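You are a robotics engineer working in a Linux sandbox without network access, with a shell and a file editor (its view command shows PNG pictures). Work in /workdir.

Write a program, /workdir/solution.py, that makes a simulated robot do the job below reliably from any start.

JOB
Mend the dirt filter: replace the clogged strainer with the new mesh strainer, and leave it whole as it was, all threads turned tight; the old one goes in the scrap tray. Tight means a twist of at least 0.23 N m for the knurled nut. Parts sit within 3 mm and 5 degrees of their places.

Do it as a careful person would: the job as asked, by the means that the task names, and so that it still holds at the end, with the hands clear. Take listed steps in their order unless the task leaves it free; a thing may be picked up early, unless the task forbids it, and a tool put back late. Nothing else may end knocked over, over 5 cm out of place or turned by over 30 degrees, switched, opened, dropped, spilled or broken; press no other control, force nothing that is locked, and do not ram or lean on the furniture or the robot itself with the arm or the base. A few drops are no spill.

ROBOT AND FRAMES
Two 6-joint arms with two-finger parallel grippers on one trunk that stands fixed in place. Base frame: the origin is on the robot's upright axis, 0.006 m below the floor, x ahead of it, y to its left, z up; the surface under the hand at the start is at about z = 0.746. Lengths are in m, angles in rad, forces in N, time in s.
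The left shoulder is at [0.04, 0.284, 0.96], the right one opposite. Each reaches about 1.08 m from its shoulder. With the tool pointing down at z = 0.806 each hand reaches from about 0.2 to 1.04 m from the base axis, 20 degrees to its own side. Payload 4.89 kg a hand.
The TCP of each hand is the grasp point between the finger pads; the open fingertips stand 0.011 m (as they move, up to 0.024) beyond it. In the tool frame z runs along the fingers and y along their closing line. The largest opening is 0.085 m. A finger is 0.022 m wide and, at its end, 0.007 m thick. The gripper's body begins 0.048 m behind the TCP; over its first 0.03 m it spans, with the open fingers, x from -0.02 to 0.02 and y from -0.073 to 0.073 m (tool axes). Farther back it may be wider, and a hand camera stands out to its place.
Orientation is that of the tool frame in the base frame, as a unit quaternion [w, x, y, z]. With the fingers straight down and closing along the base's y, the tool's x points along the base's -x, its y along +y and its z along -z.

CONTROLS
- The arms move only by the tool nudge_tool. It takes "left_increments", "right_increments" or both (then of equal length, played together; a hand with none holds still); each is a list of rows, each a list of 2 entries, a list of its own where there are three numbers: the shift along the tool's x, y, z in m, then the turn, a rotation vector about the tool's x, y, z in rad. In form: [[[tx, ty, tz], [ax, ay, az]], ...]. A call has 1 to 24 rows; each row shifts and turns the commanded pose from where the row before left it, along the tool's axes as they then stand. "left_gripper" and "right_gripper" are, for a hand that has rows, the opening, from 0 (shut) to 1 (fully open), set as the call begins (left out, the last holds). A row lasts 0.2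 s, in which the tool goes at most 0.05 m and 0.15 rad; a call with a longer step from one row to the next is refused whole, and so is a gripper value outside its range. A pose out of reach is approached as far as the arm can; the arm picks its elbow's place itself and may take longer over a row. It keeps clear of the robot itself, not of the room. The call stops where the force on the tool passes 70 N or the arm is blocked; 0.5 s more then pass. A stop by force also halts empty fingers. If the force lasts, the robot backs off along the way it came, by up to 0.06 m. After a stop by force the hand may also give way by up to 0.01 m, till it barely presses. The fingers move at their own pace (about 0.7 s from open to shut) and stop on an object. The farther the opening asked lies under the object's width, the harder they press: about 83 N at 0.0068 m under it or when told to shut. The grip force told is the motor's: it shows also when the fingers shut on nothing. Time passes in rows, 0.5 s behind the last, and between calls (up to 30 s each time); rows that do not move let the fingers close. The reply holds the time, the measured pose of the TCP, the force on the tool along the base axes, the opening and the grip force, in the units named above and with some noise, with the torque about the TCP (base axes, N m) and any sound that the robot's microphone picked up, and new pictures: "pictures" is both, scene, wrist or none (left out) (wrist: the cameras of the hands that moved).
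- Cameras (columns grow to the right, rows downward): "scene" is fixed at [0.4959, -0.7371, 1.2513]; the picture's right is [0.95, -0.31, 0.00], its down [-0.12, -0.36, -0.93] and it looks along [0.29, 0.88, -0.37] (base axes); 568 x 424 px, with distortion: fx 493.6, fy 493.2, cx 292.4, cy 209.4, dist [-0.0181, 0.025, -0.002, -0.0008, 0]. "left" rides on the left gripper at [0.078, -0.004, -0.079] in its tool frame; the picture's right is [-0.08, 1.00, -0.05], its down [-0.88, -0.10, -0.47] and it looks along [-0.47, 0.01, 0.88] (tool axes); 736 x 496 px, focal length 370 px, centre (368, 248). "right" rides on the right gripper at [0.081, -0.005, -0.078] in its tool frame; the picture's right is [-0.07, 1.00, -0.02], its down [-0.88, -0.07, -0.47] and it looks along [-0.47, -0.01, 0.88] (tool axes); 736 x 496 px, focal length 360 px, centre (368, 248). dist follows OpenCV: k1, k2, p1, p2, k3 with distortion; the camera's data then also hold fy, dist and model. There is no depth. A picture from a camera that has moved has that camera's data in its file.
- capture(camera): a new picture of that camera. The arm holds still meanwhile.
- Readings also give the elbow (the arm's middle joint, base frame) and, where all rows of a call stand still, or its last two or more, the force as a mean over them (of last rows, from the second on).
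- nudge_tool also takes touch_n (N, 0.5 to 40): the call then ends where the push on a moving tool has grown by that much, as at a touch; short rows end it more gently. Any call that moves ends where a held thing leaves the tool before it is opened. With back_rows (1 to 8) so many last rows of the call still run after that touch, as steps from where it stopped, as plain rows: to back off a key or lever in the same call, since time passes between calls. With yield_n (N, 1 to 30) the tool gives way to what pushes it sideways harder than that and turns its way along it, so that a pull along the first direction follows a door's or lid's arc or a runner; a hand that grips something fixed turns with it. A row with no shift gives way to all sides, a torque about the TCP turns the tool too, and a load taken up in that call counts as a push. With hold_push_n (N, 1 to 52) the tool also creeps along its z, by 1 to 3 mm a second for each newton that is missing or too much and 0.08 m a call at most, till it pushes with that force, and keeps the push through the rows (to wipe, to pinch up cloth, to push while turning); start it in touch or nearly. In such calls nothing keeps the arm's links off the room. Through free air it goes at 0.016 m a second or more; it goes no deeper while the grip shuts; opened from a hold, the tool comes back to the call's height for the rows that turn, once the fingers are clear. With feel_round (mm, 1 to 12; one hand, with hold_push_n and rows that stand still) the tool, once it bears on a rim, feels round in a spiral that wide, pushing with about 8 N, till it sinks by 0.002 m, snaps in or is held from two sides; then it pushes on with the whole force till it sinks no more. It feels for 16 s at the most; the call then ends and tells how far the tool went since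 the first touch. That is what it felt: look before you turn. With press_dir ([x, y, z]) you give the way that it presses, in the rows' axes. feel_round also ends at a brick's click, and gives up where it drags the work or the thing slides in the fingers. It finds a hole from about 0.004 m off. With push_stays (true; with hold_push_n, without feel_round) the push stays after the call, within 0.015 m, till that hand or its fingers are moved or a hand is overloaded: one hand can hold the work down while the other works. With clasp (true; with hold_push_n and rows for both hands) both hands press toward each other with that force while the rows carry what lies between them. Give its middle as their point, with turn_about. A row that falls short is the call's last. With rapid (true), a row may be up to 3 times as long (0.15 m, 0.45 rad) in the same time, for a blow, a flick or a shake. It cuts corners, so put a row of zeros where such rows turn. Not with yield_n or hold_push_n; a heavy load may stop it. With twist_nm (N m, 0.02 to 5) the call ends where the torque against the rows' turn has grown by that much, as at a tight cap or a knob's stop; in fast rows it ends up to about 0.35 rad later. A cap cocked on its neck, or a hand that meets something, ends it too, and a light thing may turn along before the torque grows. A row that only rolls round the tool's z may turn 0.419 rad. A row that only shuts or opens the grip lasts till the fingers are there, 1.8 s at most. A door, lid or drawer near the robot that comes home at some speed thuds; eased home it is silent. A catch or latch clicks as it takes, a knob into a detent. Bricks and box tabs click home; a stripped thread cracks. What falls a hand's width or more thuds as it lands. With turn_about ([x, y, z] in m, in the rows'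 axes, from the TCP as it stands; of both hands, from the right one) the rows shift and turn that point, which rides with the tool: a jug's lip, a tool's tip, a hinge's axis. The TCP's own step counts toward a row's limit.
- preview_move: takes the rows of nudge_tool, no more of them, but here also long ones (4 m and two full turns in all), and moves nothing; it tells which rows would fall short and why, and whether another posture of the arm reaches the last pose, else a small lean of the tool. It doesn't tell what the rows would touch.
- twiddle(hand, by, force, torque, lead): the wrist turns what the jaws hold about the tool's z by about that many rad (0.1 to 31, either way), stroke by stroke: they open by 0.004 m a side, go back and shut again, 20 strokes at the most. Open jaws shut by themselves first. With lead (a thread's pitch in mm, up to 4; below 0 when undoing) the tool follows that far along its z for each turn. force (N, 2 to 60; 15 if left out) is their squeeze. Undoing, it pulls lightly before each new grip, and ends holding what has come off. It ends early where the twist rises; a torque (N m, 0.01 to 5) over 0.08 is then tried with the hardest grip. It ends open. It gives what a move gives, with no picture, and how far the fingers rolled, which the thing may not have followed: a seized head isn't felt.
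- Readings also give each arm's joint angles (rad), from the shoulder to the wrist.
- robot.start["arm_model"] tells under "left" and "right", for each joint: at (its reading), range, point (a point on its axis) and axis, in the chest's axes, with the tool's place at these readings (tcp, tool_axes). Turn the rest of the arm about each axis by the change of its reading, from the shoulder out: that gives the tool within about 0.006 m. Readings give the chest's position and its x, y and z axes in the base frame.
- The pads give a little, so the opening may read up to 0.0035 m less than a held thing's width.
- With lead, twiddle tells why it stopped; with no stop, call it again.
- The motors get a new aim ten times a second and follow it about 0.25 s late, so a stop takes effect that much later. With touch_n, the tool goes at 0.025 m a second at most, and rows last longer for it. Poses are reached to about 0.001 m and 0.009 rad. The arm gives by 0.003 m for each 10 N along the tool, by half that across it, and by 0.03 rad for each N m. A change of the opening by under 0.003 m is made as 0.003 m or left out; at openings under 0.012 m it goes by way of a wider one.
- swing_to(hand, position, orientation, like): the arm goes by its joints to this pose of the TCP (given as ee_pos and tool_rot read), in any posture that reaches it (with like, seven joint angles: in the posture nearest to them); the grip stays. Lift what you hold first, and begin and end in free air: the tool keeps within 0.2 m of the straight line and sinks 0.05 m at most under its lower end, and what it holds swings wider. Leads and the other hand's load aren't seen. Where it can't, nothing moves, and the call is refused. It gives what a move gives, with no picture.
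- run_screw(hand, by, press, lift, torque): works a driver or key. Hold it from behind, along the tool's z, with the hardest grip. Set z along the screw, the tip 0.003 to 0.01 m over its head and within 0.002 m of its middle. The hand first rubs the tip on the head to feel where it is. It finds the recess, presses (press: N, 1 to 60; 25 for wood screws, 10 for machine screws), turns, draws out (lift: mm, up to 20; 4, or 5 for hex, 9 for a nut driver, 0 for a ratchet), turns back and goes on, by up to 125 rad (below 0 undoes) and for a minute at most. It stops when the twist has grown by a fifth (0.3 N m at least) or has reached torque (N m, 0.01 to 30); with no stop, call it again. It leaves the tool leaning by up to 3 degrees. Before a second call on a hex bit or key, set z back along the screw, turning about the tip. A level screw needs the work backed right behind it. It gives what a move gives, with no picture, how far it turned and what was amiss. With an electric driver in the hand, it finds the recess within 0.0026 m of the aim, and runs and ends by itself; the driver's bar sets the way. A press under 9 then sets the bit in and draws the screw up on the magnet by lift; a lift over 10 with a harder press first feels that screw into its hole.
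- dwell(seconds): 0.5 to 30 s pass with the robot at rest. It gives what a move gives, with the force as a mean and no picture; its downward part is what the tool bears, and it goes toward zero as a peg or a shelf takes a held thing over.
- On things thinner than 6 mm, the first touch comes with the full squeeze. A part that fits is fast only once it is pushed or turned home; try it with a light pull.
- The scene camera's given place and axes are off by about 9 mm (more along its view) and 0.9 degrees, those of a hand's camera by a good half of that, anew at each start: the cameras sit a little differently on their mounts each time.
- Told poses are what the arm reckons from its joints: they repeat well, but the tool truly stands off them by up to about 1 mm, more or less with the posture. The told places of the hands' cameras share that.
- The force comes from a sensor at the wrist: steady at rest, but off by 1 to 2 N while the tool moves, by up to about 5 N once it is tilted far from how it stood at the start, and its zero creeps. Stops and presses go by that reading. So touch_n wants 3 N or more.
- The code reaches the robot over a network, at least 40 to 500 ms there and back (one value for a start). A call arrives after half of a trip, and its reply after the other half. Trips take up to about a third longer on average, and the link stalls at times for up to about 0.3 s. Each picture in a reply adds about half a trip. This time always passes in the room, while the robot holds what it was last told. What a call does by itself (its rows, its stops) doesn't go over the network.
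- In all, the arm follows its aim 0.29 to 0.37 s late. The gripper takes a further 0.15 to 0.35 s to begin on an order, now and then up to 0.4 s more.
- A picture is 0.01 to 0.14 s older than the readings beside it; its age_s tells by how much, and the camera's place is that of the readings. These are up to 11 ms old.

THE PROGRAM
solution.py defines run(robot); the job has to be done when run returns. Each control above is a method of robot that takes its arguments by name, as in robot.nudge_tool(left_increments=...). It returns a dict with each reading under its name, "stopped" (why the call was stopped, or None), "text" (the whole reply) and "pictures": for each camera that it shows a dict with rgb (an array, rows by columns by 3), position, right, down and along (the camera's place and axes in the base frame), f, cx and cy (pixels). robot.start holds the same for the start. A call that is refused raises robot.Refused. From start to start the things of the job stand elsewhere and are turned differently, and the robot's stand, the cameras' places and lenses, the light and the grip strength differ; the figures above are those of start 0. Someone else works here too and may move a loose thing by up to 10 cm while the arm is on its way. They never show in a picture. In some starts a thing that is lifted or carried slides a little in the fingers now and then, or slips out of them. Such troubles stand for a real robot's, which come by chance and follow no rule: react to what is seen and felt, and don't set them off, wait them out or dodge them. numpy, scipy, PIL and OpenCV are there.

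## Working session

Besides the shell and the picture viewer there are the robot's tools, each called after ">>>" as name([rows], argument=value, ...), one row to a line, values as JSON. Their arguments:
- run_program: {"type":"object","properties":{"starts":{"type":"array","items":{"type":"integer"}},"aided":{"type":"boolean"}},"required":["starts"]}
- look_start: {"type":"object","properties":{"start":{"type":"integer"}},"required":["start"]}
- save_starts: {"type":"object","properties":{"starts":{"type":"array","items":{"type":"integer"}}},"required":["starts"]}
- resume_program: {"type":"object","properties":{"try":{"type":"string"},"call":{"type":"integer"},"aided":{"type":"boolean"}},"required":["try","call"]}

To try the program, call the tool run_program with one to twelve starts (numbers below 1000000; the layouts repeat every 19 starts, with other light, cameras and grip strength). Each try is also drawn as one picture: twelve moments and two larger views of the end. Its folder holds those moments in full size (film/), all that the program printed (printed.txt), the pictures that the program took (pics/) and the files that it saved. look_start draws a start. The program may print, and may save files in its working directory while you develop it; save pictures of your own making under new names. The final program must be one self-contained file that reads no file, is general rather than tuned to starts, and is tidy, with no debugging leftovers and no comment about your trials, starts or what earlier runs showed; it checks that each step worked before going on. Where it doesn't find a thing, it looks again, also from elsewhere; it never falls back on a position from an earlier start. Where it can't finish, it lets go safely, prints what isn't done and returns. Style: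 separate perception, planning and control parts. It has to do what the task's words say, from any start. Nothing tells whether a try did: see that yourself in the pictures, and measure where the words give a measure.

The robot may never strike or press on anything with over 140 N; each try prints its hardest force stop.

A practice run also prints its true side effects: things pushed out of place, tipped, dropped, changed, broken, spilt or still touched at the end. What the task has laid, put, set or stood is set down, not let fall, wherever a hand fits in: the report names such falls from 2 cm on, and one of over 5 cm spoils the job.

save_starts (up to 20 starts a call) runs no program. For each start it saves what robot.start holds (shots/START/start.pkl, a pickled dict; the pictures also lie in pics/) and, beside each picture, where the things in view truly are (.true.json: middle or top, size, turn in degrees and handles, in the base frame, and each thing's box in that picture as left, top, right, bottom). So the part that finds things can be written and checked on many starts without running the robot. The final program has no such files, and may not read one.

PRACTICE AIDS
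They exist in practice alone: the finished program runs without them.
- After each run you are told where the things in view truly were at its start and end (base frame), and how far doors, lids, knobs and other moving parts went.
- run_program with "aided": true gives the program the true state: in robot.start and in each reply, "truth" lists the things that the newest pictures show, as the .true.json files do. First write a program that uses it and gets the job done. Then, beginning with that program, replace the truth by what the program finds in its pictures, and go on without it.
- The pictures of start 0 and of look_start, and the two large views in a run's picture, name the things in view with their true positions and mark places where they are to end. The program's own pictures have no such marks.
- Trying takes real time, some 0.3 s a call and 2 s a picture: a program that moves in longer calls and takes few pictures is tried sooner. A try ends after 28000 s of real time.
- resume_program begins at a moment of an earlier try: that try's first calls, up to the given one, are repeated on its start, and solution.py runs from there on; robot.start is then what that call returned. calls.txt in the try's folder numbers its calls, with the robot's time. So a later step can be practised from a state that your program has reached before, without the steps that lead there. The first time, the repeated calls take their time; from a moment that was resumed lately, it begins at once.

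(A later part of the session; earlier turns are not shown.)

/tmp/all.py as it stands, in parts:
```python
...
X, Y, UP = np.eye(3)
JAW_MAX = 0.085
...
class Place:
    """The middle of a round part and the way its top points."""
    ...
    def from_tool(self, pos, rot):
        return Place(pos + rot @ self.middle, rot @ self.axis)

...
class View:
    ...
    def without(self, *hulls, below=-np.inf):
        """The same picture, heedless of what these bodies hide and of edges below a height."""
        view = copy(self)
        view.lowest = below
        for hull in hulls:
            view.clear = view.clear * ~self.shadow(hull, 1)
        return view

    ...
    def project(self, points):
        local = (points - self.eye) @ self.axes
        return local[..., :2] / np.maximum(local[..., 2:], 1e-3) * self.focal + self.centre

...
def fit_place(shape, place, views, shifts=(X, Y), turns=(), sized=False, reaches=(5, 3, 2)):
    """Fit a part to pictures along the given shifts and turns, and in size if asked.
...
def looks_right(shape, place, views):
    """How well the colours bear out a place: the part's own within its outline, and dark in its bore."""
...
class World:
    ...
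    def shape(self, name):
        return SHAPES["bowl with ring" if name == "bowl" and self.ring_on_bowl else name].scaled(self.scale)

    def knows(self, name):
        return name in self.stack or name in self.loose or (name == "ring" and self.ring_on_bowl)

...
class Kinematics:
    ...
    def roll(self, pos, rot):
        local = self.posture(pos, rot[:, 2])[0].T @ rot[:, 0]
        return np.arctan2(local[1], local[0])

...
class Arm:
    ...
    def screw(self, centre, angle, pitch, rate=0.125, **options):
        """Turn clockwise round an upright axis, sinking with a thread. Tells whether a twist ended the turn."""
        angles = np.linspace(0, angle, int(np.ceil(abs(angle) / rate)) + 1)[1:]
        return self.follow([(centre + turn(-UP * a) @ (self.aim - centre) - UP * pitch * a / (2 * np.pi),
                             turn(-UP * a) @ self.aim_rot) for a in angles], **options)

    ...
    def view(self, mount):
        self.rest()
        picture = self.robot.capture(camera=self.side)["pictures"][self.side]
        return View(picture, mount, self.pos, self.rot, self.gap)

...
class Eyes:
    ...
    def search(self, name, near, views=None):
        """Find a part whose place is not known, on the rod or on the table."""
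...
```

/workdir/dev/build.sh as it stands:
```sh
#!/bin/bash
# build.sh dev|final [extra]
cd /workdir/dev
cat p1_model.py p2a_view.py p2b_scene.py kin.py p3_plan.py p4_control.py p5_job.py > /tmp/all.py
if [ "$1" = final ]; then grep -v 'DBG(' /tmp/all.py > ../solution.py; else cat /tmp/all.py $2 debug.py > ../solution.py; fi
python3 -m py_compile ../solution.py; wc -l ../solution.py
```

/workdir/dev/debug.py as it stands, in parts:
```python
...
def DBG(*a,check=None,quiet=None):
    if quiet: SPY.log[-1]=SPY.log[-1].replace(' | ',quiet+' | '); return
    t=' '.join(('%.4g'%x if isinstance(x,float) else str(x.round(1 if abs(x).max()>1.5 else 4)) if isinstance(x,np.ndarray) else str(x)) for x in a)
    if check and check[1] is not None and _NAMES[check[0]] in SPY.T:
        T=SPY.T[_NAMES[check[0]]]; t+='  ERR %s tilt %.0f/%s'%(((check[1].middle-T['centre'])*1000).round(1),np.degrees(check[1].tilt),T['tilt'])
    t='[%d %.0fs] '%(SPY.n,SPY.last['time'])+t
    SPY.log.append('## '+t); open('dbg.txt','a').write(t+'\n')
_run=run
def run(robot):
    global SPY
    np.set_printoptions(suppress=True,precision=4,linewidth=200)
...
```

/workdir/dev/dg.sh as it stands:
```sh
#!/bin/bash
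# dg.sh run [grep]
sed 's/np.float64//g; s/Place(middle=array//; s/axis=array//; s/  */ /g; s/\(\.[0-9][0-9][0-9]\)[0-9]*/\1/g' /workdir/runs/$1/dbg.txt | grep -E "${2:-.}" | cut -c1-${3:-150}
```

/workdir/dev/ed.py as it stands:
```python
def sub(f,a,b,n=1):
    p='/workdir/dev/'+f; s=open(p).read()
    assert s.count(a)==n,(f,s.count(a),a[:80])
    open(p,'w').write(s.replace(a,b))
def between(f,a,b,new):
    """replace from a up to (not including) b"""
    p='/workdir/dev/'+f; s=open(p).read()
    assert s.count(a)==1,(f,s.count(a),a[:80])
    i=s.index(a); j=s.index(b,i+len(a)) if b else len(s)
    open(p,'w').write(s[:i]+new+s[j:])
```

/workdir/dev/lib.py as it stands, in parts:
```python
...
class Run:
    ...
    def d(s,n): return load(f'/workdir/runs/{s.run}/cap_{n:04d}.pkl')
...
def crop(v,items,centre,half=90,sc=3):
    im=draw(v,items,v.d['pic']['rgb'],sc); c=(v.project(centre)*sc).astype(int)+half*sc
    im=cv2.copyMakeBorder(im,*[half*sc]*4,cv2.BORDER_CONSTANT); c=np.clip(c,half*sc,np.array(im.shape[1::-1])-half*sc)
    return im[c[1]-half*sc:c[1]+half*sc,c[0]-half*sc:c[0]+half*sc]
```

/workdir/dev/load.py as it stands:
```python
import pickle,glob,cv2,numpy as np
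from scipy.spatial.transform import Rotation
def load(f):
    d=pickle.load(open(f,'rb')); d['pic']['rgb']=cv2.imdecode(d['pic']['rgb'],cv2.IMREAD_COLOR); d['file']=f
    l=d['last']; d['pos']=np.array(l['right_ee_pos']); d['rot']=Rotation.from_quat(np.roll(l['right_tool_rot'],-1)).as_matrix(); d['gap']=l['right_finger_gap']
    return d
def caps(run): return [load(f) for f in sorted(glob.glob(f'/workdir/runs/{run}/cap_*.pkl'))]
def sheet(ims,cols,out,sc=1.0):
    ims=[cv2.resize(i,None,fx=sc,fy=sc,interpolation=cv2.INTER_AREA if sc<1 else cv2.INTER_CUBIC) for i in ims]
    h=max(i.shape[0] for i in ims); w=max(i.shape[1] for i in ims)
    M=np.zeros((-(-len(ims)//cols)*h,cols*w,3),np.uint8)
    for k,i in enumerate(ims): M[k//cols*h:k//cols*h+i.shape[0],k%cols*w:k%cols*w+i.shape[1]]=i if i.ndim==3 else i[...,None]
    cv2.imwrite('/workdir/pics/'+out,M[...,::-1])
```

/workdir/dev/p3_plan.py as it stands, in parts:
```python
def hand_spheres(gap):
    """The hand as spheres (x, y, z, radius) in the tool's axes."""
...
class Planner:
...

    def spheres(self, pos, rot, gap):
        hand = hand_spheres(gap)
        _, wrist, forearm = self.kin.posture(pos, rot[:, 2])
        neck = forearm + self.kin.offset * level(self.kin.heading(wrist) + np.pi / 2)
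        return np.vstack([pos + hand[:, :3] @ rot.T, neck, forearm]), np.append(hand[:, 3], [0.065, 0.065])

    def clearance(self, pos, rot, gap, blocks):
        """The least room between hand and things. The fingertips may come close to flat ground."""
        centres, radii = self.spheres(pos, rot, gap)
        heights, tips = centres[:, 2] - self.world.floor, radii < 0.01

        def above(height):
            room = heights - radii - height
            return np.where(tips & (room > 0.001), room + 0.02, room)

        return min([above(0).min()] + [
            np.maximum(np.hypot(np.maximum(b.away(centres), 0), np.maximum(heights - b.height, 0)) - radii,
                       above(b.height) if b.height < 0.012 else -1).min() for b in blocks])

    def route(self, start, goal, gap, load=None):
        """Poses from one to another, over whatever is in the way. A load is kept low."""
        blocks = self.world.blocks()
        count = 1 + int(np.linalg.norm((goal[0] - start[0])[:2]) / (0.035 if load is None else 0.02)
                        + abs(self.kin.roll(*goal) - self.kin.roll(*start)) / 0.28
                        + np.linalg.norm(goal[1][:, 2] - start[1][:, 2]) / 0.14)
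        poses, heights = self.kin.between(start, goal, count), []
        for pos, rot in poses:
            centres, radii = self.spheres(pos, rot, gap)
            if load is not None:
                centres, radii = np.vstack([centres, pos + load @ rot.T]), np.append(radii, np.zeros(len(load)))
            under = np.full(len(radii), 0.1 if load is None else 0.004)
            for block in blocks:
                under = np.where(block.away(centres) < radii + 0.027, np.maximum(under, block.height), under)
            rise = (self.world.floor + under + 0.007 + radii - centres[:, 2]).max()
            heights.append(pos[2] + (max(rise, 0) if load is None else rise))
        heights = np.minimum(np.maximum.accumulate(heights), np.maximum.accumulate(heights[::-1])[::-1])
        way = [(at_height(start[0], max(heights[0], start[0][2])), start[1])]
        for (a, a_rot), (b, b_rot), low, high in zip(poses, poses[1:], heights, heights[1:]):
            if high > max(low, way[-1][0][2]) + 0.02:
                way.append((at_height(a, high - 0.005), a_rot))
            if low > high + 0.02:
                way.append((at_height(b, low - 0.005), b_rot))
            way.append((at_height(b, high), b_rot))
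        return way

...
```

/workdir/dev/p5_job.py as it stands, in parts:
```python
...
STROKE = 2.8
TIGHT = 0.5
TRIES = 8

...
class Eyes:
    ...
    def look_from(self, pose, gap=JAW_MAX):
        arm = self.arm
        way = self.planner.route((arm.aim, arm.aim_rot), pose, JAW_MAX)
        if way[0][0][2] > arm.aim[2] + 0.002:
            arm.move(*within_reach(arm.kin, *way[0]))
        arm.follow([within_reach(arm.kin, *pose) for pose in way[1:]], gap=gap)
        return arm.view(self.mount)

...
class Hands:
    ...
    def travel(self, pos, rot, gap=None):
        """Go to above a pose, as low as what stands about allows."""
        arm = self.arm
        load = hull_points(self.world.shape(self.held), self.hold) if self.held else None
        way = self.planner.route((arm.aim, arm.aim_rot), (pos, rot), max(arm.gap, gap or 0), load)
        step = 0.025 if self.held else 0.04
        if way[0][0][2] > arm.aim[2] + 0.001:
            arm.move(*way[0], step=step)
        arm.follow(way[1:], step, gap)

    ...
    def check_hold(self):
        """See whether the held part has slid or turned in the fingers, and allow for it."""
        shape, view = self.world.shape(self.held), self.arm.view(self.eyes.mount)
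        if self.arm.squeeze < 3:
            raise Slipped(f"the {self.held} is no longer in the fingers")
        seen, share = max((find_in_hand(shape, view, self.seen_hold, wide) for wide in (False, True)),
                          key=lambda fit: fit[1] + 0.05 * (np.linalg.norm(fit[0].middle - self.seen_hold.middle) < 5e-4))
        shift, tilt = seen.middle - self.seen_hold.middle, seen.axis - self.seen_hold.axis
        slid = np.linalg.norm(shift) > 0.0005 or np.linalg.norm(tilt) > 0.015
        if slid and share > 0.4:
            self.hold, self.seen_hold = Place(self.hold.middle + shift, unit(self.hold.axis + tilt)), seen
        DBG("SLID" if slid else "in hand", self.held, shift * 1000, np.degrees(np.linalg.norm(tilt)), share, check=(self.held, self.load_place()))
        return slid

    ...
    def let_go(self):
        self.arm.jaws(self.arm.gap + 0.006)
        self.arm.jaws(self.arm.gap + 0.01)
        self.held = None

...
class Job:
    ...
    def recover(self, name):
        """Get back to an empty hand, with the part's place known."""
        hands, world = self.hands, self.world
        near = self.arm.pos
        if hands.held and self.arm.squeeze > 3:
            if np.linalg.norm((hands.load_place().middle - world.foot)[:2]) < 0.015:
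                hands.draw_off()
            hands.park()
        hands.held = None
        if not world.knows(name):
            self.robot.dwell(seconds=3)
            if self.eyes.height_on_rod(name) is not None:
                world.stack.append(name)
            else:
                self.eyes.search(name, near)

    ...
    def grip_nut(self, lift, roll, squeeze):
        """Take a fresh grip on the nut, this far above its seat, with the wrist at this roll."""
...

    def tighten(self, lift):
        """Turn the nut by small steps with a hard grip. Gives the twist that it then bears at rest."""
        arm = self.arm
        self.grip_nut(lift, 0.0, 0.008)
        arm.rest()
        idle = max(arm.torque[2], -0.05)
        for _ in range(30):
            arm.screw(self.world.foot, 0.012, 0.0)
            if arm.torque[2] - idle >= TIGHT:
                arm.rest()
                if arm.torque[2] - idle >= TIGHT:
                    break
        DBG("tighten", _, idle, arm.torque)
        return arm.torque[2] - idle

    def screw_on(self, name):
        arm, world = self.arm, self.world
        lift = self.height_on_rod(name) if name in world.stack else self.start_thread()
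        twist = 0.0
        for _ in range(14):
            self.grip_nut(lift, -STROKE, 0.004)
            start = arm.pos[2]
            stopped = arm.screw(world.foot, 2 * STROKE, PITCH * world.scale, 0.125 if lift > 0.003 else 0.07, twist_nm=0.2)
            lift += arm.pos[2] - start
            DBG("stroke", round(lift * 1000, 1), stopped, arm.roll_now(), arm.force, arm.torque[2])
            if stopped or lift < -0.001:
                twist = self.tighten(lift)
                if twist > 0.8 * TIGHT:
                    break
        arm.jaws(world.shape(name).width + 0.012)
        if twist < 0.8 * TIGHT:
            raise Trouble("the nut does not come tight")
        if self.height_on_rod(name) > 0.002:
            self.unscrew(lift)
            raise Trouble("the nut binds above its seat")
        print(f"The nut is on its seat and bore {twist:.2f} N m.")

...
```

```bash
cd /workdir/dev && python3 - <<'EOF'
from ed import *
sub('p3_plan.py','''    def spheres(self, pos, rot, gap):
        hand = hand_spheres(gap)
''','''    def spheres(self, pos, rot, *gaps):
        """Middles and radii of the spheres that make up wrist and hand, at any of these openings."""
        hand = np.vstack([hand_spheres(gap) for gap in gaps])
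''')
sub('p3_plan.py','    def route(self, start, goal, gap, load=None):','    def route(self, start, goal, gaps, load=None):')
sub('p3_plan.py','''            centres, radii = self.spheres(pos, rot, gap)
            if load''','''            centres, radii = self.spheres(pos, rot, *gaps)
            if load''')
sub('p5_job.py','self.planner.route((arm.aim, arm.aim_rot), pose, JAW_MAX)','self.planner.route((arm.aim, arm.aim_rot), pose, (arm.gap, gap))')
sub('p5_job.py','(pos, rot), max(arm.gap, gap or 0), load)','(pos, rot), (arm.gap, gap or arm.gap), load)')
sub('p5_job.py','''        hands.held = None
        if not world.knows(name):''','''        if self.arm.squeeze > 3:
            hands.let_go()
        hands.held = None
        if not world.knows(name):''')
between('p5_job.py','    def tighten(self, lift):','    def screw_on','''    def tighten(self, lift):
        """Turn the nut by small steps with the hardest grip. Gives the greatest twist that it bore for a while."""
        twists, borne = [0.0, 0.0], 0.0
        self.grip_nut(lift, 0.0, 0.011)
        while len(twists) < 40 and borne < TIGHT_AIM:
            self.arm.screw(self.world.foot, 0.03, 0.0)
            twists.append(self.arm.torque[2])
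            borne = max(borne, np.mean(twists[-3:]))
        DBG("tighten", self.arm.squeeze, twists[2:])
        return borne

''')
sub('p5_job.py','TIGHT = 0.5\n','TIGHT_AIM, TIGHT_ENOUGH = 0.6, 0.4\n')
sub('p5_job.py','0.8 * TIGHT','TIGHT_ENOUGH',2)
sub('p5_job.py','''        slid = np.linalg.norm(shift) > 0.0005 or np.linalg.norm(tilt) > 0.015
''','''        moved = [view.project(p.middle + shape.half * np.array([[-1], [1]]) * p.axis)
                 for p in (seen.from_tool(view.pos, view.rot), self.seen_hold.from_tool(view.pos, view.rot))]
        slid = np.linalg.norm(moved[0] - moved[1], axis=1).max() > 1.2
''')
sub('debug.py',"""tilt %.0f/%s'%(((check[1].middle-T['centre'])*1000).round(1),np.degrees(check[1].tilt),T['tilt'])
""","""tilt %.0f/%s'%(((check[1].middle-T['centre'])*1000).round(1),np.degrees(check[1].tilt),T['tilt'])
        if a[0] in ('hold','SLID','in hand'):
            R=Rotation.from_quat(np.roll(SPY.last['right_tool_rot'],-1)).as_matrix(); h=R.T@np.subtract(T['centre'],SPY.last['right_ee_pos'])*1000
            if a[0]!='hold' and (np.abs(h-SPY.h).max()>1.6 or T['tilt']>1): t+=' TRUESLIDE %s'%(h-SPY.h).round(1)
            SPY.h=h
""")
EOF
./build.sh dev
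```

```text
1893 ../solution.py
```

>>> run_program(starts=[22,23,24,25,26,27,28,29,30,31,34,37], aided=true)

```text
start 22: the program ran to its end; ended at 1059 s after 522 calls; force stops 0; side effects: none; picture: runs/034_start22/film.png
truly, at the start (base frame, m): mesh strainer middle [0.503, -0.126, 0.764], turned -178.0 degrees; filter bowl middle [0.661, -0.082, 0.817], turned -94.0 degrees; magnet ring middle [0.661, -0.082, 0.864], turned -94.0 degrees; knurled nut middle [0.661, -0.082, 0.88], turned -98.0 degrees; scrap tray top [0.675, 0.118, 0.739], turned -93.0 degrees; scrap tray middle [0.675, 0.118, 0.751], turned -93.0 degrees
truly, at the end (base frame, m): mesh strainer middle [0.662, -0.083, 0.806], turned -177.0 degrees; filter bowl middle [0.662, -0.082, 0.817], turned -93.0 degrees; magnet ring middle [0.662, -0.082, 0.864], turned -93.0 degrees; knurled nut middle [0.661, -0.082, 0.879], turned 150.0 degrees; clogged strainer middle [0.676, 0.115, 0.768], turned -93.0 degrees; scrap tray top [0.675, 0.119, 0.739], turned -93.0 degrees
the insert was not where it had been
The nut is on its seat and bore 0.61 N m.
The filter is mended.

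start 23: the program ran to its end; ended at 936 s after 303 calls; force stops 0; side effects: none; picture: runs/034_start23/film.png
truly, at the start (base frame, m): mesh strainer middle [0.852, -0.033, 0.765], turned 121.0 degrees; filter bowl middle [0.68, -0.053, 0.82], turned -98.0 degrees; magnet ring middle [0.68, -0.053, 0.869], turned -98.0 degrees; knurled nut middle [0.68, -0.053, 0.884], turned 82.0 degrees; scrap tray top [0.693, 0.174, 0.74], turned -103.0 degrees
truly, at the end (base frame, m): mesh strainer middle [0.852, -0.033, 0.765], turned 121.0 degrees; filter bowl middle [0.68, -0.053, 0.82], turned -99.0 degrees; magnet ring middle [0.68, -0.053, 0.869], turned -99.0 degrees; knurled nut middle [0.56, -0.043, 0.743], turned 122.0 degrees; scrap tray top [0.693, 0.174, 0.74], turned -103.0 degrees
the bowl is not to be seen on the rod
Stopped: the bowl is not to be found. Not done: take the bowl off; take the ring off; take the insert off; put the clogged strainer in the scrap tray; fit the new strainer; fit the insert; fit the bowl; fit the ring; screw the nut on tight.

start 24: the program ran to its end; ended at 49 s after 32 calls; force stops 0; side effects: none; picture: runs/034_start24/film.png
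truly, at the start (base frame, m): mesh strainer middle [0.616, -0.297, 0.773], turned -167.0 degrees; filter bowl middle [0.637, -0.157, 0.831], turned -96.0 degrees; magnet ring middle [0.637, -0.157, 0.881], turned -96.0 degrees; knurled nut middle [0.637, -0.157, 0.898], turned 5.0 degrees; scrap tray top [0.638, 0.074, 0.747], turned -98.0 degrees; scrap tray middle [0.638, 0.074, 0.757], turned -98.0 degrees
truly, at the end (base frame, m): mesh strainer middle [0.616, -0.297, 0.773], turned -167.0 degrees; filter bowl middle [0.637, -0.157, 0.831], turned -96.0 degrees; magnet ring middle [0.637, -0.157, 0.881], turned -96.0 degrees; knurled nut middle [0.637, -0.157, 0.898], turned 5.0 degrees; scrap tray top [0.638, 0.074, 0.747], turned -98.0 degrees; leaflet middle [0.863, -0.205, 0.878], turned -98.0 degrees; scrap tray middle [0.638, 0.074, 0.757], turned -98.0 degrees
Stopped: the views of the nut do not agree. Not done: find the filter, the new strainer and the tray; take the nut off; measure the filter's height; take the bowl off; take the ring off; take the insert off; put the clogged strainer in the scrap tray; fit the new strainer; fit the insert; fit the bowl; fit the ring; screw the nut on tight.

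start 25: the program ran to its end; ended at 1011 s after 520 calls; force stops 0; side effects: none; picture: runs/034_start25/film.png
truly, at the start (base frame, m): mesh strainer middle [0.599, -0.275, 0.765], turned -84.0 degrees; filter bowl middle [0.671, -0.141, 0.818], turned -98.0 degrees; magnet ring middle [0.671, -0.141, 0.863], turned -98.0 degrees; knurled nut middle [0.671, -0.141, 0.877], turned -98.0 degrees; scrap tray top [0.717, 0.066, 0.742], turned -79.0 degrees
truly, at the end (base frame, m): mesh strainer middle [0.671, -0.142, 0.806], turned -84.0 degrees; filter bowl middle [0.671, -0.141, 0.818], turned -98.0 degrees; magnet ring middle [0.671, -0.142, 0.863], turned -98.0 degrees; knurled nut middle [0.671, -0.141, 0.877], turned 72.0 degrees; clogged strainer middle [0.72, 0.065, 0.77], turned -98.0 degrees; scrap tray top [0.717, 0.066, 0.742], turned -79.0 degrees
The nut is on its seat and bore 0.61 N m.
The filter is mended.

start 26: the program ran to its end; ended at 1002 s after 488 calls; force stops 0; side effects: none; picture: runs/034_start26/film.png
truly, at the start (base frame, m): mesh strainer middle [0.775, -0.184, 0.776], turned -116.0 degrees; filter bowl middle [0.694, -0.087, 0.833], turned -100.0 degrees; magnet ring middle [0.694, -0.087, 0.883], turned -100.0 degrees; knurled nut middle [0.694, -0.087, 0.899], turned -100.0 degrees; scrap tray top [0.71, 0.13, 0.748], turned -83.0 degrees
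truly, at the end (base frame, m): mesh strainer middle [0.694, -0.086, 0.821], turned -117.0 degrees; filter bowl middle [0.694, -0.087, 0.833], turned -100.0 degrees; magnet ring middle [0.694, -0.087, 0.883], turned -101.0 degrees; knurled nut middle [0.576, -0.061, 0.753], turned -20.0 degrees; clogged strainer middle [0.711, 0.129, 0.779], turned -98.0 degrees; scrap tray top [0.71, 0.13, 0.748], turned -83.0 degrees
the bowl is not to be seen on the rod
the bowl is not to be seen on the rod
the right arm did not get to its aim
the right arm did not get to its aim
the right arm did not get to its aim
the right arm did not get to its aim
the right arm did not get to its aim
the right arm did not get to its aim
Stopped: it went wrong too often. Not done: fit the bowl; fit the ring; screw the nut on tight.

start 27: the program ran to its end; ended at 1049 s after 571 calls; force stops 0; side effects: none; picture: runs/034_start27/film.png
truly, at the start (base frame, m): mesh strainer middle [0.739, -0.006, 0.777], turned -53.0 degrees; filter bowl middle [0.62, 0.044, 0.829], turned -85.0 degrees; magnet ring middle [0.62, 0.044, 0.875], turned -85.0 degrees; knurled nut middle [0.62, 0.044, 0.89], turned -80.0 degrees; scrap tray top [0.58, 0.264, 0.753], turned -88.0 degrees; scrap tray middle [0.58, 0.264, 0.763], turned -88.0 degrees
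truly, at the end (base frame, m): mesh strainer middle [0.621, 0.044, 0.818], turned -53.0 degrees; filter bowl middle [0.62, 0.044, 0.829], turned -85.0 degrees; magnet ring middle [0.62, 0.044, 0.875], turned -85.0 degrees; knurled nut middle [0.62, 0.044, 0.889], turned 3.0 degrees; clogged strainer middle [0.58, 0.26, 0.781], turned -84.0 degrees; scrap tray top [0.58, 0.264, 0.753], turned -88.0 degrees
The nut is on its seat and bore 0.85 N m.
The filter is mended.

start 28: the program ran to its end; ended at 1395 s after 621 calls; force stops 0; side effects: none; picture: runs/034_start28/film.png
truly, at the start (base frame, m): mesh strainer middle [0.447, -0.184, 0.763], turned 33.0 degrees; filter bowl middle [0.576, -0.18, 0.821], turned -94.0 degrees; magnet ring middle [0.576, -0.18, 0.872], turned -94.0 degrees; knurled nut middle [0.576, -0.18, 0.888], turned 49.0 degrees; scrap tray top [0.575, 0.066, 0.735], turned -92.0 degrees; scrap tray middle [0.575, 0.066, 0.746], turned -92.0 degrees
truly, at the end (base frame, m): mesh strainer middle [0.577, -0.18, 0.809], turned 31.0 degrees; filter bowl middle [0.577, -0.179, 0.821], turned -92.0 degrees; magnet ring middle [0.576, -0.179, 0.872], turned -92.0 degrees; knurled nut middle [0.576, -0.18, 0.888], turned -77.0 degrees; clogged strainer middle [0.576, 0.062, 0.767], turned -94.0 degrees; scrap tray top [0.575, 0.066, 0.735], turned -92.0 degrees
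the bowl was not where it had been
the bowl was not where it had been
the bowl was not where it had been
the bowl was not where it had been
The nut is on its seat and bore 0.66 N m.
The filter is mended.

start 29: the program ran to its end; ended at 1459 s after 574 calls; force stops 0; side effects: none; picture: runs/034_start29/film.png
truly, at the start (base frame, m): mesh strainer middle [0.736, 0.036, 0.767], turned 104.0 degrees; filter bowl middle [0.636, -0.005, 0.826], turned -87.0 degrees; magnet ring middle [0.636, -0.005, 0.878], turned -87.0 degrees; knurled nut middle [0.636, -0.005, 0.895], turned 132.0 degrees; scrap tray top [0.597, 0.233, 0.739], turned -75.0 degrees; scrap tray middle [0.597, 0.233, 0.75], turned -75.0 degrees
truly, at the end (base frame, m): mesh strainer middle [0.637, -0.005, 0.813], turned 102.0 degrees; filter bowl middle [0.637, -0.005, 0.826], turned -87.0 degrees; magnet ring middle [0.637, -0.005, 0.878], turned -87.0 degrees; knurled nut middle [0.511, -0.004, 0.743], turned -148.0 degrees; clogged strainer middle [0.598, 0.233, 0.771], turned -86.0 degrees; scrap tray top [0.597, 0.233, 0.739], turned -75.0 degrees
the new strainer is not to be seen on the rod
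the bowl is not to be seen on the rod
Stopped: the bowl is not to be found. Not done: fit the bowl; fit the ring; screw the nut on tight.

start 30: the program ran to its end; ended at 995 s after 430 calls; force stops 0; side effects: none; picture: runs/034_start30/film.png
truly, at the start (base frame, m): mesh strainer middle [0.871, -0.183, 0.765], turned 109.0 degrees; filter bowl middle [0.853, -0.085, 0.821], turned -81.0 degrees; magnet ring middle [0.853, -0.085, 0.87], turned -81.0 degrees; knurled nut middle [0.853, -0.085, 0.885], turned -81.0 degrees; scrap tray top [0.82, 0.161, 0.738], turned -101.0 degrees
truly, at the end (base frame, m): mesh strainer middle [0.853, -0.084, 0.809], turned 106.0 degrees; filter bowl middle [0.853, -0.084, 0.821], turned -82.0 degrees; magnet ring middle [0.853, -0.084, 0.87], turned -82.0 degrees; knurled nut middle [0.733, -0.103, 0.742], turned -26.0 degrees; clogged strainer middle [0.824, 0.16, 0.768], turned -82.0 degrees; scrap tray top [0.82, 0.161, 0.738], turned -101.0 degrees
the bowl is not to be seen on the rod
Stopped: fallen. Not done: fit the bowl; fit the ring; screw the nut on tight.

start 31: the program ran to its end; ended at 637 s after 313 calls; force stops 0; side effects: none; picture: runs/034_start31/film.png
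truly, at the start (base frame, m): mesh strainer middle [0.605, -0.018, 0.77], turned 11.0 degrees; filter bowl middle [0.539, -0.054, 0.825], turned -92.0 degrees; magnet ring middle [0.539, -0.054, 0.873], turned -92.0 degrees; knurled nut middle [0.539, -0.054, 0.889], turned -31.0 degrees; scrap tray top [0.533, 0.192, 0.744], turned -84.0 degrees; scrap tray middle [0.533, 0.192, 0.755], turned -84.0 degrees; leaflet middle [0.86, -0.013, 0.88], turned -103.0 degrees
truly, at the end (base frame, m): mesh strainer middle [0.54, -0.055, 0.813], turned 11.0 degrees; swirl insert middle [0.413, -0.144, 0.752], turned -89.0 degrees; filter bowl middle [0.668, -0.099, 0.782], turned -92.0 degrees; magnet ring middle [0.669, -0.099, 0.83], turned -92.0 degrees; knurled nut middle [0.419, -0.049, 0.749], turned 49.0 degrees; clogged strainer middle [0.536, 0.192, 0.774], turned -92.0 degrees; scrap tray top [0.533, 0.192, 0.744], turned -84.0 degrees
the new strainer is not to be seen on the rod
Stopped: fallen. Not done: fit the new strainer; fit the insert; fit the bowl; fit the ring; screw the nut on tight.

start 34: the program ran to its end; ended at 871 s after 491 calls; force stops 0; side effects: none; picture: runs/034_start34/film.png
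truly, at the start (base frame, m): mesh strainer middle [0.818, -0.099, 0.776], turned 114.0 degrees; filter bowl middle [0.688, -0.132, 0.834], turned -82.0 degrees; magnet ring middle [0.688, -0.132, 0.885], turned -82.0 degrees; knurled nut middle [0.688, -0.132, 0.901], turned -82.0 degrees; scrap tray top [0.644, 0.074, 0.749], turned -71.0 degrees; scrap tray middle [0.644, 0.074, 0.76], turned -71.0 degrees
truly, at the end (base frame, m): mesh strainer middle [0.688, -0.132, 0.822], turned 114.0 degrees; filter bowl middle [0.688, -0.132, 0.834], turned -83.0 degrees; magnet ring middle [0.688, -0.132, 0.885], turned -83.0 degrees; knurled nut middle [0.688, -0.132, 0.901], turned 172.0 degrees; clogged strainer middle [0.646, 0.072, 0.78], turned -82.0 degrees; scrap tray top [0.644, 0.074, 0.749], turned -71.0 degrees; scrap tray middle [0.644, 0.074, 0.76], turned -71.0 degrees
The nut is on its seat and bore 0.62 N m.
The filter is mended.

start 37: the program ran to its end; ended at 1324 s after 542 calls; force stops 0; side effects: none; picture: runs/034_start37/film.png
truly, at the start (base frame, m): mesh strainer middle [0.9, -0.186, 0.774], turned 71.0 degrees; filter bowl middle [0.842, -0.059, 0.833], turned -100.0 degrees; magnet ring middle [0.842, -0.059, 0.884], turned -100.0 degrees; knurled nut middle [0.842, -0.059, 0.9], turned 151.0 degrees; scrap tray top [0.863, 0.177, 0.746], turned -109.0 degrees
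truly, at the end (base frame, m): mesh strainer middle [0.842, -0.06, 0.82], turned 67.0 degrees; filter bowl middle [0.842, -0.06, 0.833], turned -100.0 degrees; magnet ring middle [0.842, -0.06, 0.884], turned -100.0 degrees; knurled nut middle [0.722, -0.024, 0.751], turned -42.0 degrees; clogged strainer middle [0.863, 0.176, 0.778], turned -83.0 degrees; scrap tray top [0.863, 0.177, 0.746], turned -109.0 degrees
the bowl is not to be seen on the rod
Stopped: the bowl is not to be found. Not done: fit the bowl; fit the ring; screw the nut on tight.
```

```bash
cd /workdir/dev && cat > st.py <<'EOF'
import sys,glob,re,numpy as np
S={}
for f in sorted(sum([glob.glob(f'/workdir/runs/{a}*/dbg.txt') for a in sys.argv[1:]],[])):
    r=f.split('/')[-2].split('start')[1]
    for l in open(f):
        m=re.search(r'\] (on rod) ([a-z ]+) \S+ (\S+)',l) or re.search(r'\] (approach) ([a-z ]+) (\S+)',l) or re.search(r'\] (hold) ([a-z ]+) \[.*?\] (\S+)',l) or re.search(r'\] (closer) ([a-z ]+) Place.*\)\) (\S+)',l) or re.search(r'\] (in) (tray) (\S+)',l)
        if m: S.setdefault((m[1],m[2]),[]).append((float(m[3]),r))
for k,v in sorted(S.items()):
    v.sort(); print(k,len(v),'med %.2f'%v[len(v)//2][0],' '.join('%.2f(%s)'%x for x in v[:7]))
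EOF
python3 st.py 034; for r in ../runs/034*; do r=$(basename $r); ./dg.sh $r 'JUMP|SLID|!!' 170 | grep -v 'JUMP knurled nut since [67]' | sed "s/^/${r#*start} /" | head -7; done
```

```text
('approach', 'bowl') 39 med 0.66 0.47(28) 0.49(28) 0.49(28) 0.49(28) 0.52(27) 0.53(37) 0.54(28)
('approach', 'insert') 29 med 0.94 0.00(22) 0.85(28) 0.90(28) 0.91(22) 0.91(27) 0.92(27) 0.92(37)
('approach', 'new strainer') 30 med 0.83 0.69(26) 0.70(29) 0.71(30) 0.71(27) 0.71(28) 0.72(31) 0.74(22)
('approach', 'nut') 15 med 0.91 0.81(22) 0.85(28) 0.85(27) 0.86(22) 0.88(34) 0.90(25) 0.90(22)
('closer', 'bowl') 25 med 0.42 0.15(29) 0.17(37) 0.26(29) 0.34(29) 0.37(29) 0.37(29) 0.37(29)
('closer', 'insert') 1 med 0.91 0.91(22)
('closer', 'new strainer') 12 med 0.87 0.67(31) 0.79(23) 0.83(29) 0.85(37) 0.86(28) 0.86(31) 0.87(25)
('hold', 'bowl') 19 med 0.67 0.43(28) 0.47(29) 0.52(37) 0.53(27) 0.54(27) 0.57(28) 0.60(22)
('hold', 'insert') 19 med 0.83 0.66(28) 0.71(22) 0.71(25) 0.71(29) 0.78(26) 0.79(30) 0.80(37)
('hold', 'new strainer') 11 med 0.66 0.62(27) 0.64(28) 0.64(30) 0.65(29) 0.66(26) 0.66(29) 0.67(25)
('hold', 'nut') 25 med 0.86 0.64(26) 0.67(28) 0.71(30) 0.72(23) 0.72(29) 0.75(22) 0.79(28)
('hold', 'old strainer') 10 med 0.65 0.56(37) 0.58(29) 0.60(28) 0.62(22) 0.64(30) 0.65(27) 0.68(26)
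('in', 'tray') 10 med 0.95 0.92(26) 0.93(29) 0.93(25) 0.93(30) 0.94(34) 0.95(31) 0.96(27)
('on rod', 'bowl') 32 med 0.52 0.27(29) 0.32(29) 0.35(26) 0.37(26) 0.37(26) 0.39(26) 0.40(26)
('on rod', 'insert') 19 med 0.84 0.56(30) 0.65(28) 0.68(26) 0.70(30) 0.72(37) 0.73(27) 0.81(25)
('on rod', 'new strainer') 14 med 0.65 0.37(31) 0.47(31) 0.48(29) 0.58(26) 0.61(29) 0.64(27) 0.64(30)
('on rod', 'nut') 16 med 0.89 0.83(30) 0.85(29) 0.85(23) 0.86(28) 0.86(28) 0.88(27) 0.89(34)
('on rod', 'old strainer') 20 med 0.81 0.58(28) 0.65(26) 0.69(37) 0.70(31) 0.70(34) 0.71(37) 0.73(26)
22 [127 305s] SLID nut [-1.5 0. 1.4] 1.945 0.872 ERR [-1.5 -0.2 -1.3] tilt 2/0
22 [163 373s] SLID bowl [-0.693 0.334 0.095] 0.700 0.931 ERR [0.4 0.5 7.7] tilt 0/0
22 [269 544s] SLID new strainer [-3.2 -0.3 8. ] 11.36 0.751 ERR [ 2.2 0.1 -2.7] tilt 11/0 TRUESLIDE [-0.1 -0.1 4.8]
22 [274 549s] SLID new strainer [ 3. 0.4 -3.7] 11.74 0.922 ERR [ 0. -0.1 0.6] tilt 12/12 TRUESLIDE [ 0.7 -0.1 -0.4]
22 [309 615s] JUMP swirl insert since 306 [0.777, -0.183, 0.746] -> [0.708, -0.234, 0.746] 0
22 [398 774s] SLID bowl [0.240 0.287 0.003] 0.121 0.954 ERR [-0.2 -0.4 7.5] tilt 0/0
23 [131 296s] SLID nut [0.120 0.247 0.570] 0.136 0.89 ERR [-0.5 0.2 0.2] tilt 0/0
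23 [233 668s] JUMP leaflet since 230 [1.06, -0.055, 0.878] -> [1.114, -0.087, 0.878] 0
23 [237 678s] JUMP leaflet since 233 [1.114, -0.087, 0.878] -> [1.121, -0.091, 0.878] 0
25 [173 373s] SLID bowl [-0.898 -0.489 0.209 ] 0.764 0.785 ERR [ 1.6 -0.7 7.2] tilt 1/0
25 [241 482s] SLID old strainer [-0.096 -0.177 -0.476 ] 0.009 0.908 ERR [ 0.1 -0.7 0.8] tilt 0/0
25 [381 697s] SLID bowl [-0.161 -0.290 0.2 ] 0.095 0.793 ERR [ 0.6 -0.8 7.1] tilt 0/0
26 [132 272s] SLID nut [0.128 0.338 0.145 ] 0.023 0.913 ERR [-0.3 0.1 0.5] tilt 0/0
26 [166 333s] SLID bowl [-0.899 -0.245 0.201] 0.788 0.801 ERR [1.3 0.9 8. ] tilt 1/0
26 [437 865s] !! call [0.250, 0.224, 0.924] None ['right hand out of reach, approached as far as the arm can: row 14 (row 14: the arm would meet the other arm; short by 0.01
26 [448 897s] !! call [0.248, 0.261, 1.044] None ['right hand out of reach, approached as far as the arm can: row 20 (row 20: the arm would meet the other arm; short by 0.02
26 [457 921s] !! call [0.256, 0.282, 1.040] None ['right hand out of reach, approached as far as the arm can: row 20 (row 20: the arm would meet the other arm; short by 0.01
26 [466 946s] !! call [0.261, 0.301, 1.041] None ['right hand out of reach, approached as far as the arm can: row 20 (row 20: the arm would meet the other arm; short by 0.01
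26 [475 970s] !! call [0.260, 0.311, 1.041] None ['right hand out of reach, approached as far as the arm can: row 21 (row 21: the arm would meet the other arm; short by 0.01
27 [138 306s] SLID nut [ 0.260 -0.077 0.371] 0.200 0.968 ERR [ 0.2 -0.3 0.6] tilt 0/0
27 [323 592s] SLID insert [-0.365 0.194 -0.163] 0.052 0.930 ERR [-0.3 -0.3 0.5] tilt 0/0
27 [335 609s] !! call [0.621, 0.044, 0.875] stopped in row 3 (right hand): it sank and bears again, or is held from two sides; the com None []
27 [379 671s] SLID bowl [ 0.887 -0.062 -0.267 ] 0.735 0.818 ERR [-1.1 0.3 7.1] tilt 1/0
27 [387 688s] !! call [0.620, 0.044, 0.862] stopped in row 3 (right hand): it sank and bears again, or is held from two sides; the com None []
27 [433 764s] !! call [0.620, 0.044, 0.916] stopped in row 3 (right hand): it sank and bears again, or is held from two sides; the com None []
27 [437 768s] SLID nut [-0.258 0.365 -0.092] 0.135 0.978 ERR [0.4 0.3 0.7] tilt 0/0
28 [126 322s] SLID nut [-0.535 0.280 0.325] 0.670 0.963 ERR [-0.2 -0.2 0.3] tilt 1/0
28 [161 392s] SLID bowl [-1.292 0.187 0.844] 0.868 0.806 ERR [1.8 0.1 7.2] tilt 1/0
28 [224 511s] SLID old strainer [ 0.582 0.026 -0.133] 0.148 0.911 ERR [-0.4 -0.9 0.8] tilt 0/0
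28 [486 1092s] SLID bowl [ 0.615 -0.372 -0.199] 0.173 0.739 ERR [-0.2 -0.5 8.4] tilt 0/0
28 [492 1099s] SLID bowl [0.674 0.047 0.011] 0.547 0.821 ERR [-0.2 -1.3 8.5] tilt 1/0
29 [121 282s] SLID nut [0.402 0.046 0.248 ] 0.143 0.893 ERR [-0.3 -0.3 0.5] tilt 0/0
29 [156 350s] SLID bowl [-0.844 -0.375 -0.074] 0.881 0.731 ERR [1.1 0. 7.7] tilt 1/0
29 [223 468s] SLID old strainer [0.187 0.094 0.404] 0.362 0.906 ERR [-0.2 -0.1 -0.1] tilt 0/0
29 [266 531s] SLID new strainer [-0.265 0.465 -0.039] 0.086 0.787 ERR [-0.8 0.1 0.3] tilt 0/0
29 [269 534s] SLID new strainer [ 0.242 -0.393 -0.184] 0.004 0.803 ERR [ 0. -0.6 0.3] tilt 0/0
29 [275 540s] SLID new strainer [-0.229 0.527 0.152] 0.033 0.804 ERR [-0.9 0. 1.2] tilt 0/0
29 [404 782s] SLID bowl [ 1.023 -0.301 0.023] 0.889 0.853 ERR [-1.2 0.3 8. ] tilt 1/0
30 [167 423s] SLID bowl [-1.237 -0.132 0.151] 0.974 0.782 ERR [1.1 0.4 7.5] tilt 1/0
30 [232 550s] SLID old strainer [-0.263 -0.441 -0.196 ] 0.118 0.857 ERR [ 0.6 -0.1 0.9] tilt 0/1
30 [274 621s] SLID new strainer [-0.7 -0.3 1.6] 0.462 0.819 ERR [ 0. 0.1 -0.5] tilt 0/0
30 [320 715s] SLID insert [-0.4 0. -3.5] 0.113 0.972 ERR [0.4 0.3 1. ] tilt 0/0 TRUESLIDE [ 0.2 -0.7 -3.8]
30 [323 719s] SLID insert [0.292 0.238 0.232] 0.029 0.985 ERR [0.2 0.4 0.5] tilt 0/0
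30 [371 808s] SLID bowl [ 0.640 0.351 -0.627] 0.772 0.831 ERR [-1.4 -0.4 8. ] tilt 1/0
31 [155 337s] SLID bowl [-1.186 0.217 0.001] 0.674 0.772 ERR [ 1. -0.3 7.2] tilt 1/0
31 [190 394s] SLID insert [-0.708 0.173 0.297] 0.941 0.986 ERR [ 1.3 -0. -0. ] tilt 1/0
34 [157 314s] SLID bowl [-0.762 -0.286 0.440] 0.749 0.753 ERR [ 2. -0.1 7.7] tilt 1/0
34 [220 410s] SLID old strainer [-0.166 -0.065 -0.292] 0.175 0.921 ERR [0.2 0.2 0.6] tilt 0/0
34 [262 461s] SLID new strainer [-1. 0.3 2.1] 1.256 0.809 ERR [ 2.3 -0.2 -1.6] tilt 1/0
34 [356 600s] SLID bowl [ 1.273 0.033 -0.486] 0.476 0.804 ERR [-0.8 0.1 8. ] tilt 1/0
34 [365 620s] !! call [0.688, -0.132, 0.867] stopped in row 3 (right hand): it sank and bears again, or is held from two sides; the com None []
34 [410 687s] SLID nut [-1.197 0.414 1.066] 0.139 0.941 ERR [-1.1 0.5 -1. ] tilt 0/0 TRUESLIDE [-1.6 0.3 -0.8]
37 [166 349s] SLID bowl [-0.407 -0.162 0.067] 0.743 0.844 ERR [1.2 0.2 7.8] tilt 1/0
37 [369 661s] SLID bowl [0.138 0.012 0.344] 0.218 0.841 ERR [ 0.2 -0.1 7.1] tilt 0/0
37 [374 666s] SLID bowl [ 0.470 -0.313 -0.167] 0.096 0.825 ERR [-0.7 -0.1 7.9] tilt 0/0
37 [377 669s] SLID bowl [-0.394 0.223 -0.110] 0.073 0.848 ERR [ 0.3 -0.3 7.5] tilt 0/0
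```

```bash
cd /workdir/dev && ./dg.sh 034_start24; cat > t3.py <<'EOF'
from lib import *
import sys
ims=[]
for run,name in (('034_start23','bowl'),('034_start29','bowl'),('034_start26','bowl'),('034_start37','bowl'),('034_start31','new strainer'),('034_start29','new strainer'),('034_start30','insert'),('034_start28','old strainer')):
    R=Run(run); w=R.w
    ls=[(float(l.split('on rod '+name)[1].split()[1]),int(l[1:].split()[0])) for l in R.dbg if 'on rod '+name in l]
    su,n=min(ls); i=R.ns.index(n); vs=[R.v(k).without(below=w.floor+0.06*w.scale) for k in R.ns[i-1:i+1]]
    sh,seat=w.shape(name),w.seat(name)
    pl,share,_=fit_place(sh,seat,vs,(UP,)); p3,s3,_=fit_place(sh,seat,vs,(X,Y,UP))
    print(run,name,n,su,'share %.2f look %.2f'%(share,looks_right(sh,pl,vs)),'free %.2f'%s3,(p3.middle-seat.middle)*1000)
    v=vs[1]; c=pl.middle+UP*sh.half*0.5
    h=int(v.focal[0]*max(sh.half*0.7,sh.radius)*1.45/np.linalg.norm(v.eye-c)); ims.append(cv2.resize(crop(v,[(sh,p3)],c,h,3),(400,400),interpolation=cv2.INTER_AREA))
sheet(ims,4,'a.png')
sheet([d['pic']['rgb'] for d in caps('034_start24')],4,'b.png',0.5)
EOF
python3 t3.py
```

```text
[31 47s] calib [ 0.637 -0.157 0.905] 6.757 [ 6. -4.9 2.8 -1.6 8.4 -7.1]
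034_start23 bowl 162 0.4827837 share 0.78 look 0.62 free 0.79 [ 0.023  -0.1819 -0.6111]
034_start29 bowl 433 0.27449742 share 0.41 look 0.60 free 0.71 [ 0.8538 -0.213  -0.7144]
034_start26 bowl 447 0.34948057 share 0.51 look 0.71 free 0.83 [-0.6305  0.3547  0.1011]
034_start37 bowl 393 0.4707963 share 0.50 look 1.00 free 0.74 [ 0.9086 -0.2271 -1.1713]
034_start31 new strainer 278 0.3662992 share 0.40 look 0.92 free 0.85 [ 0.6522 -0.4598 -1.2762]
034_start29 new strainer 290 0.47805268 share 0.51 look 1.00 free 0.89 [ 0.4842 -0.6007 -0.3147]
034_start30 insert 340 0.5627737 share 0.78 look 0.72 free 0.89 [ 0.5275 -0.0812  0.6808]
034_start28 old strainer 214 0.57864374 share 0.59 look 1.00 free 0.83 [ 0.2728 -0.6338 -1.1092]
```

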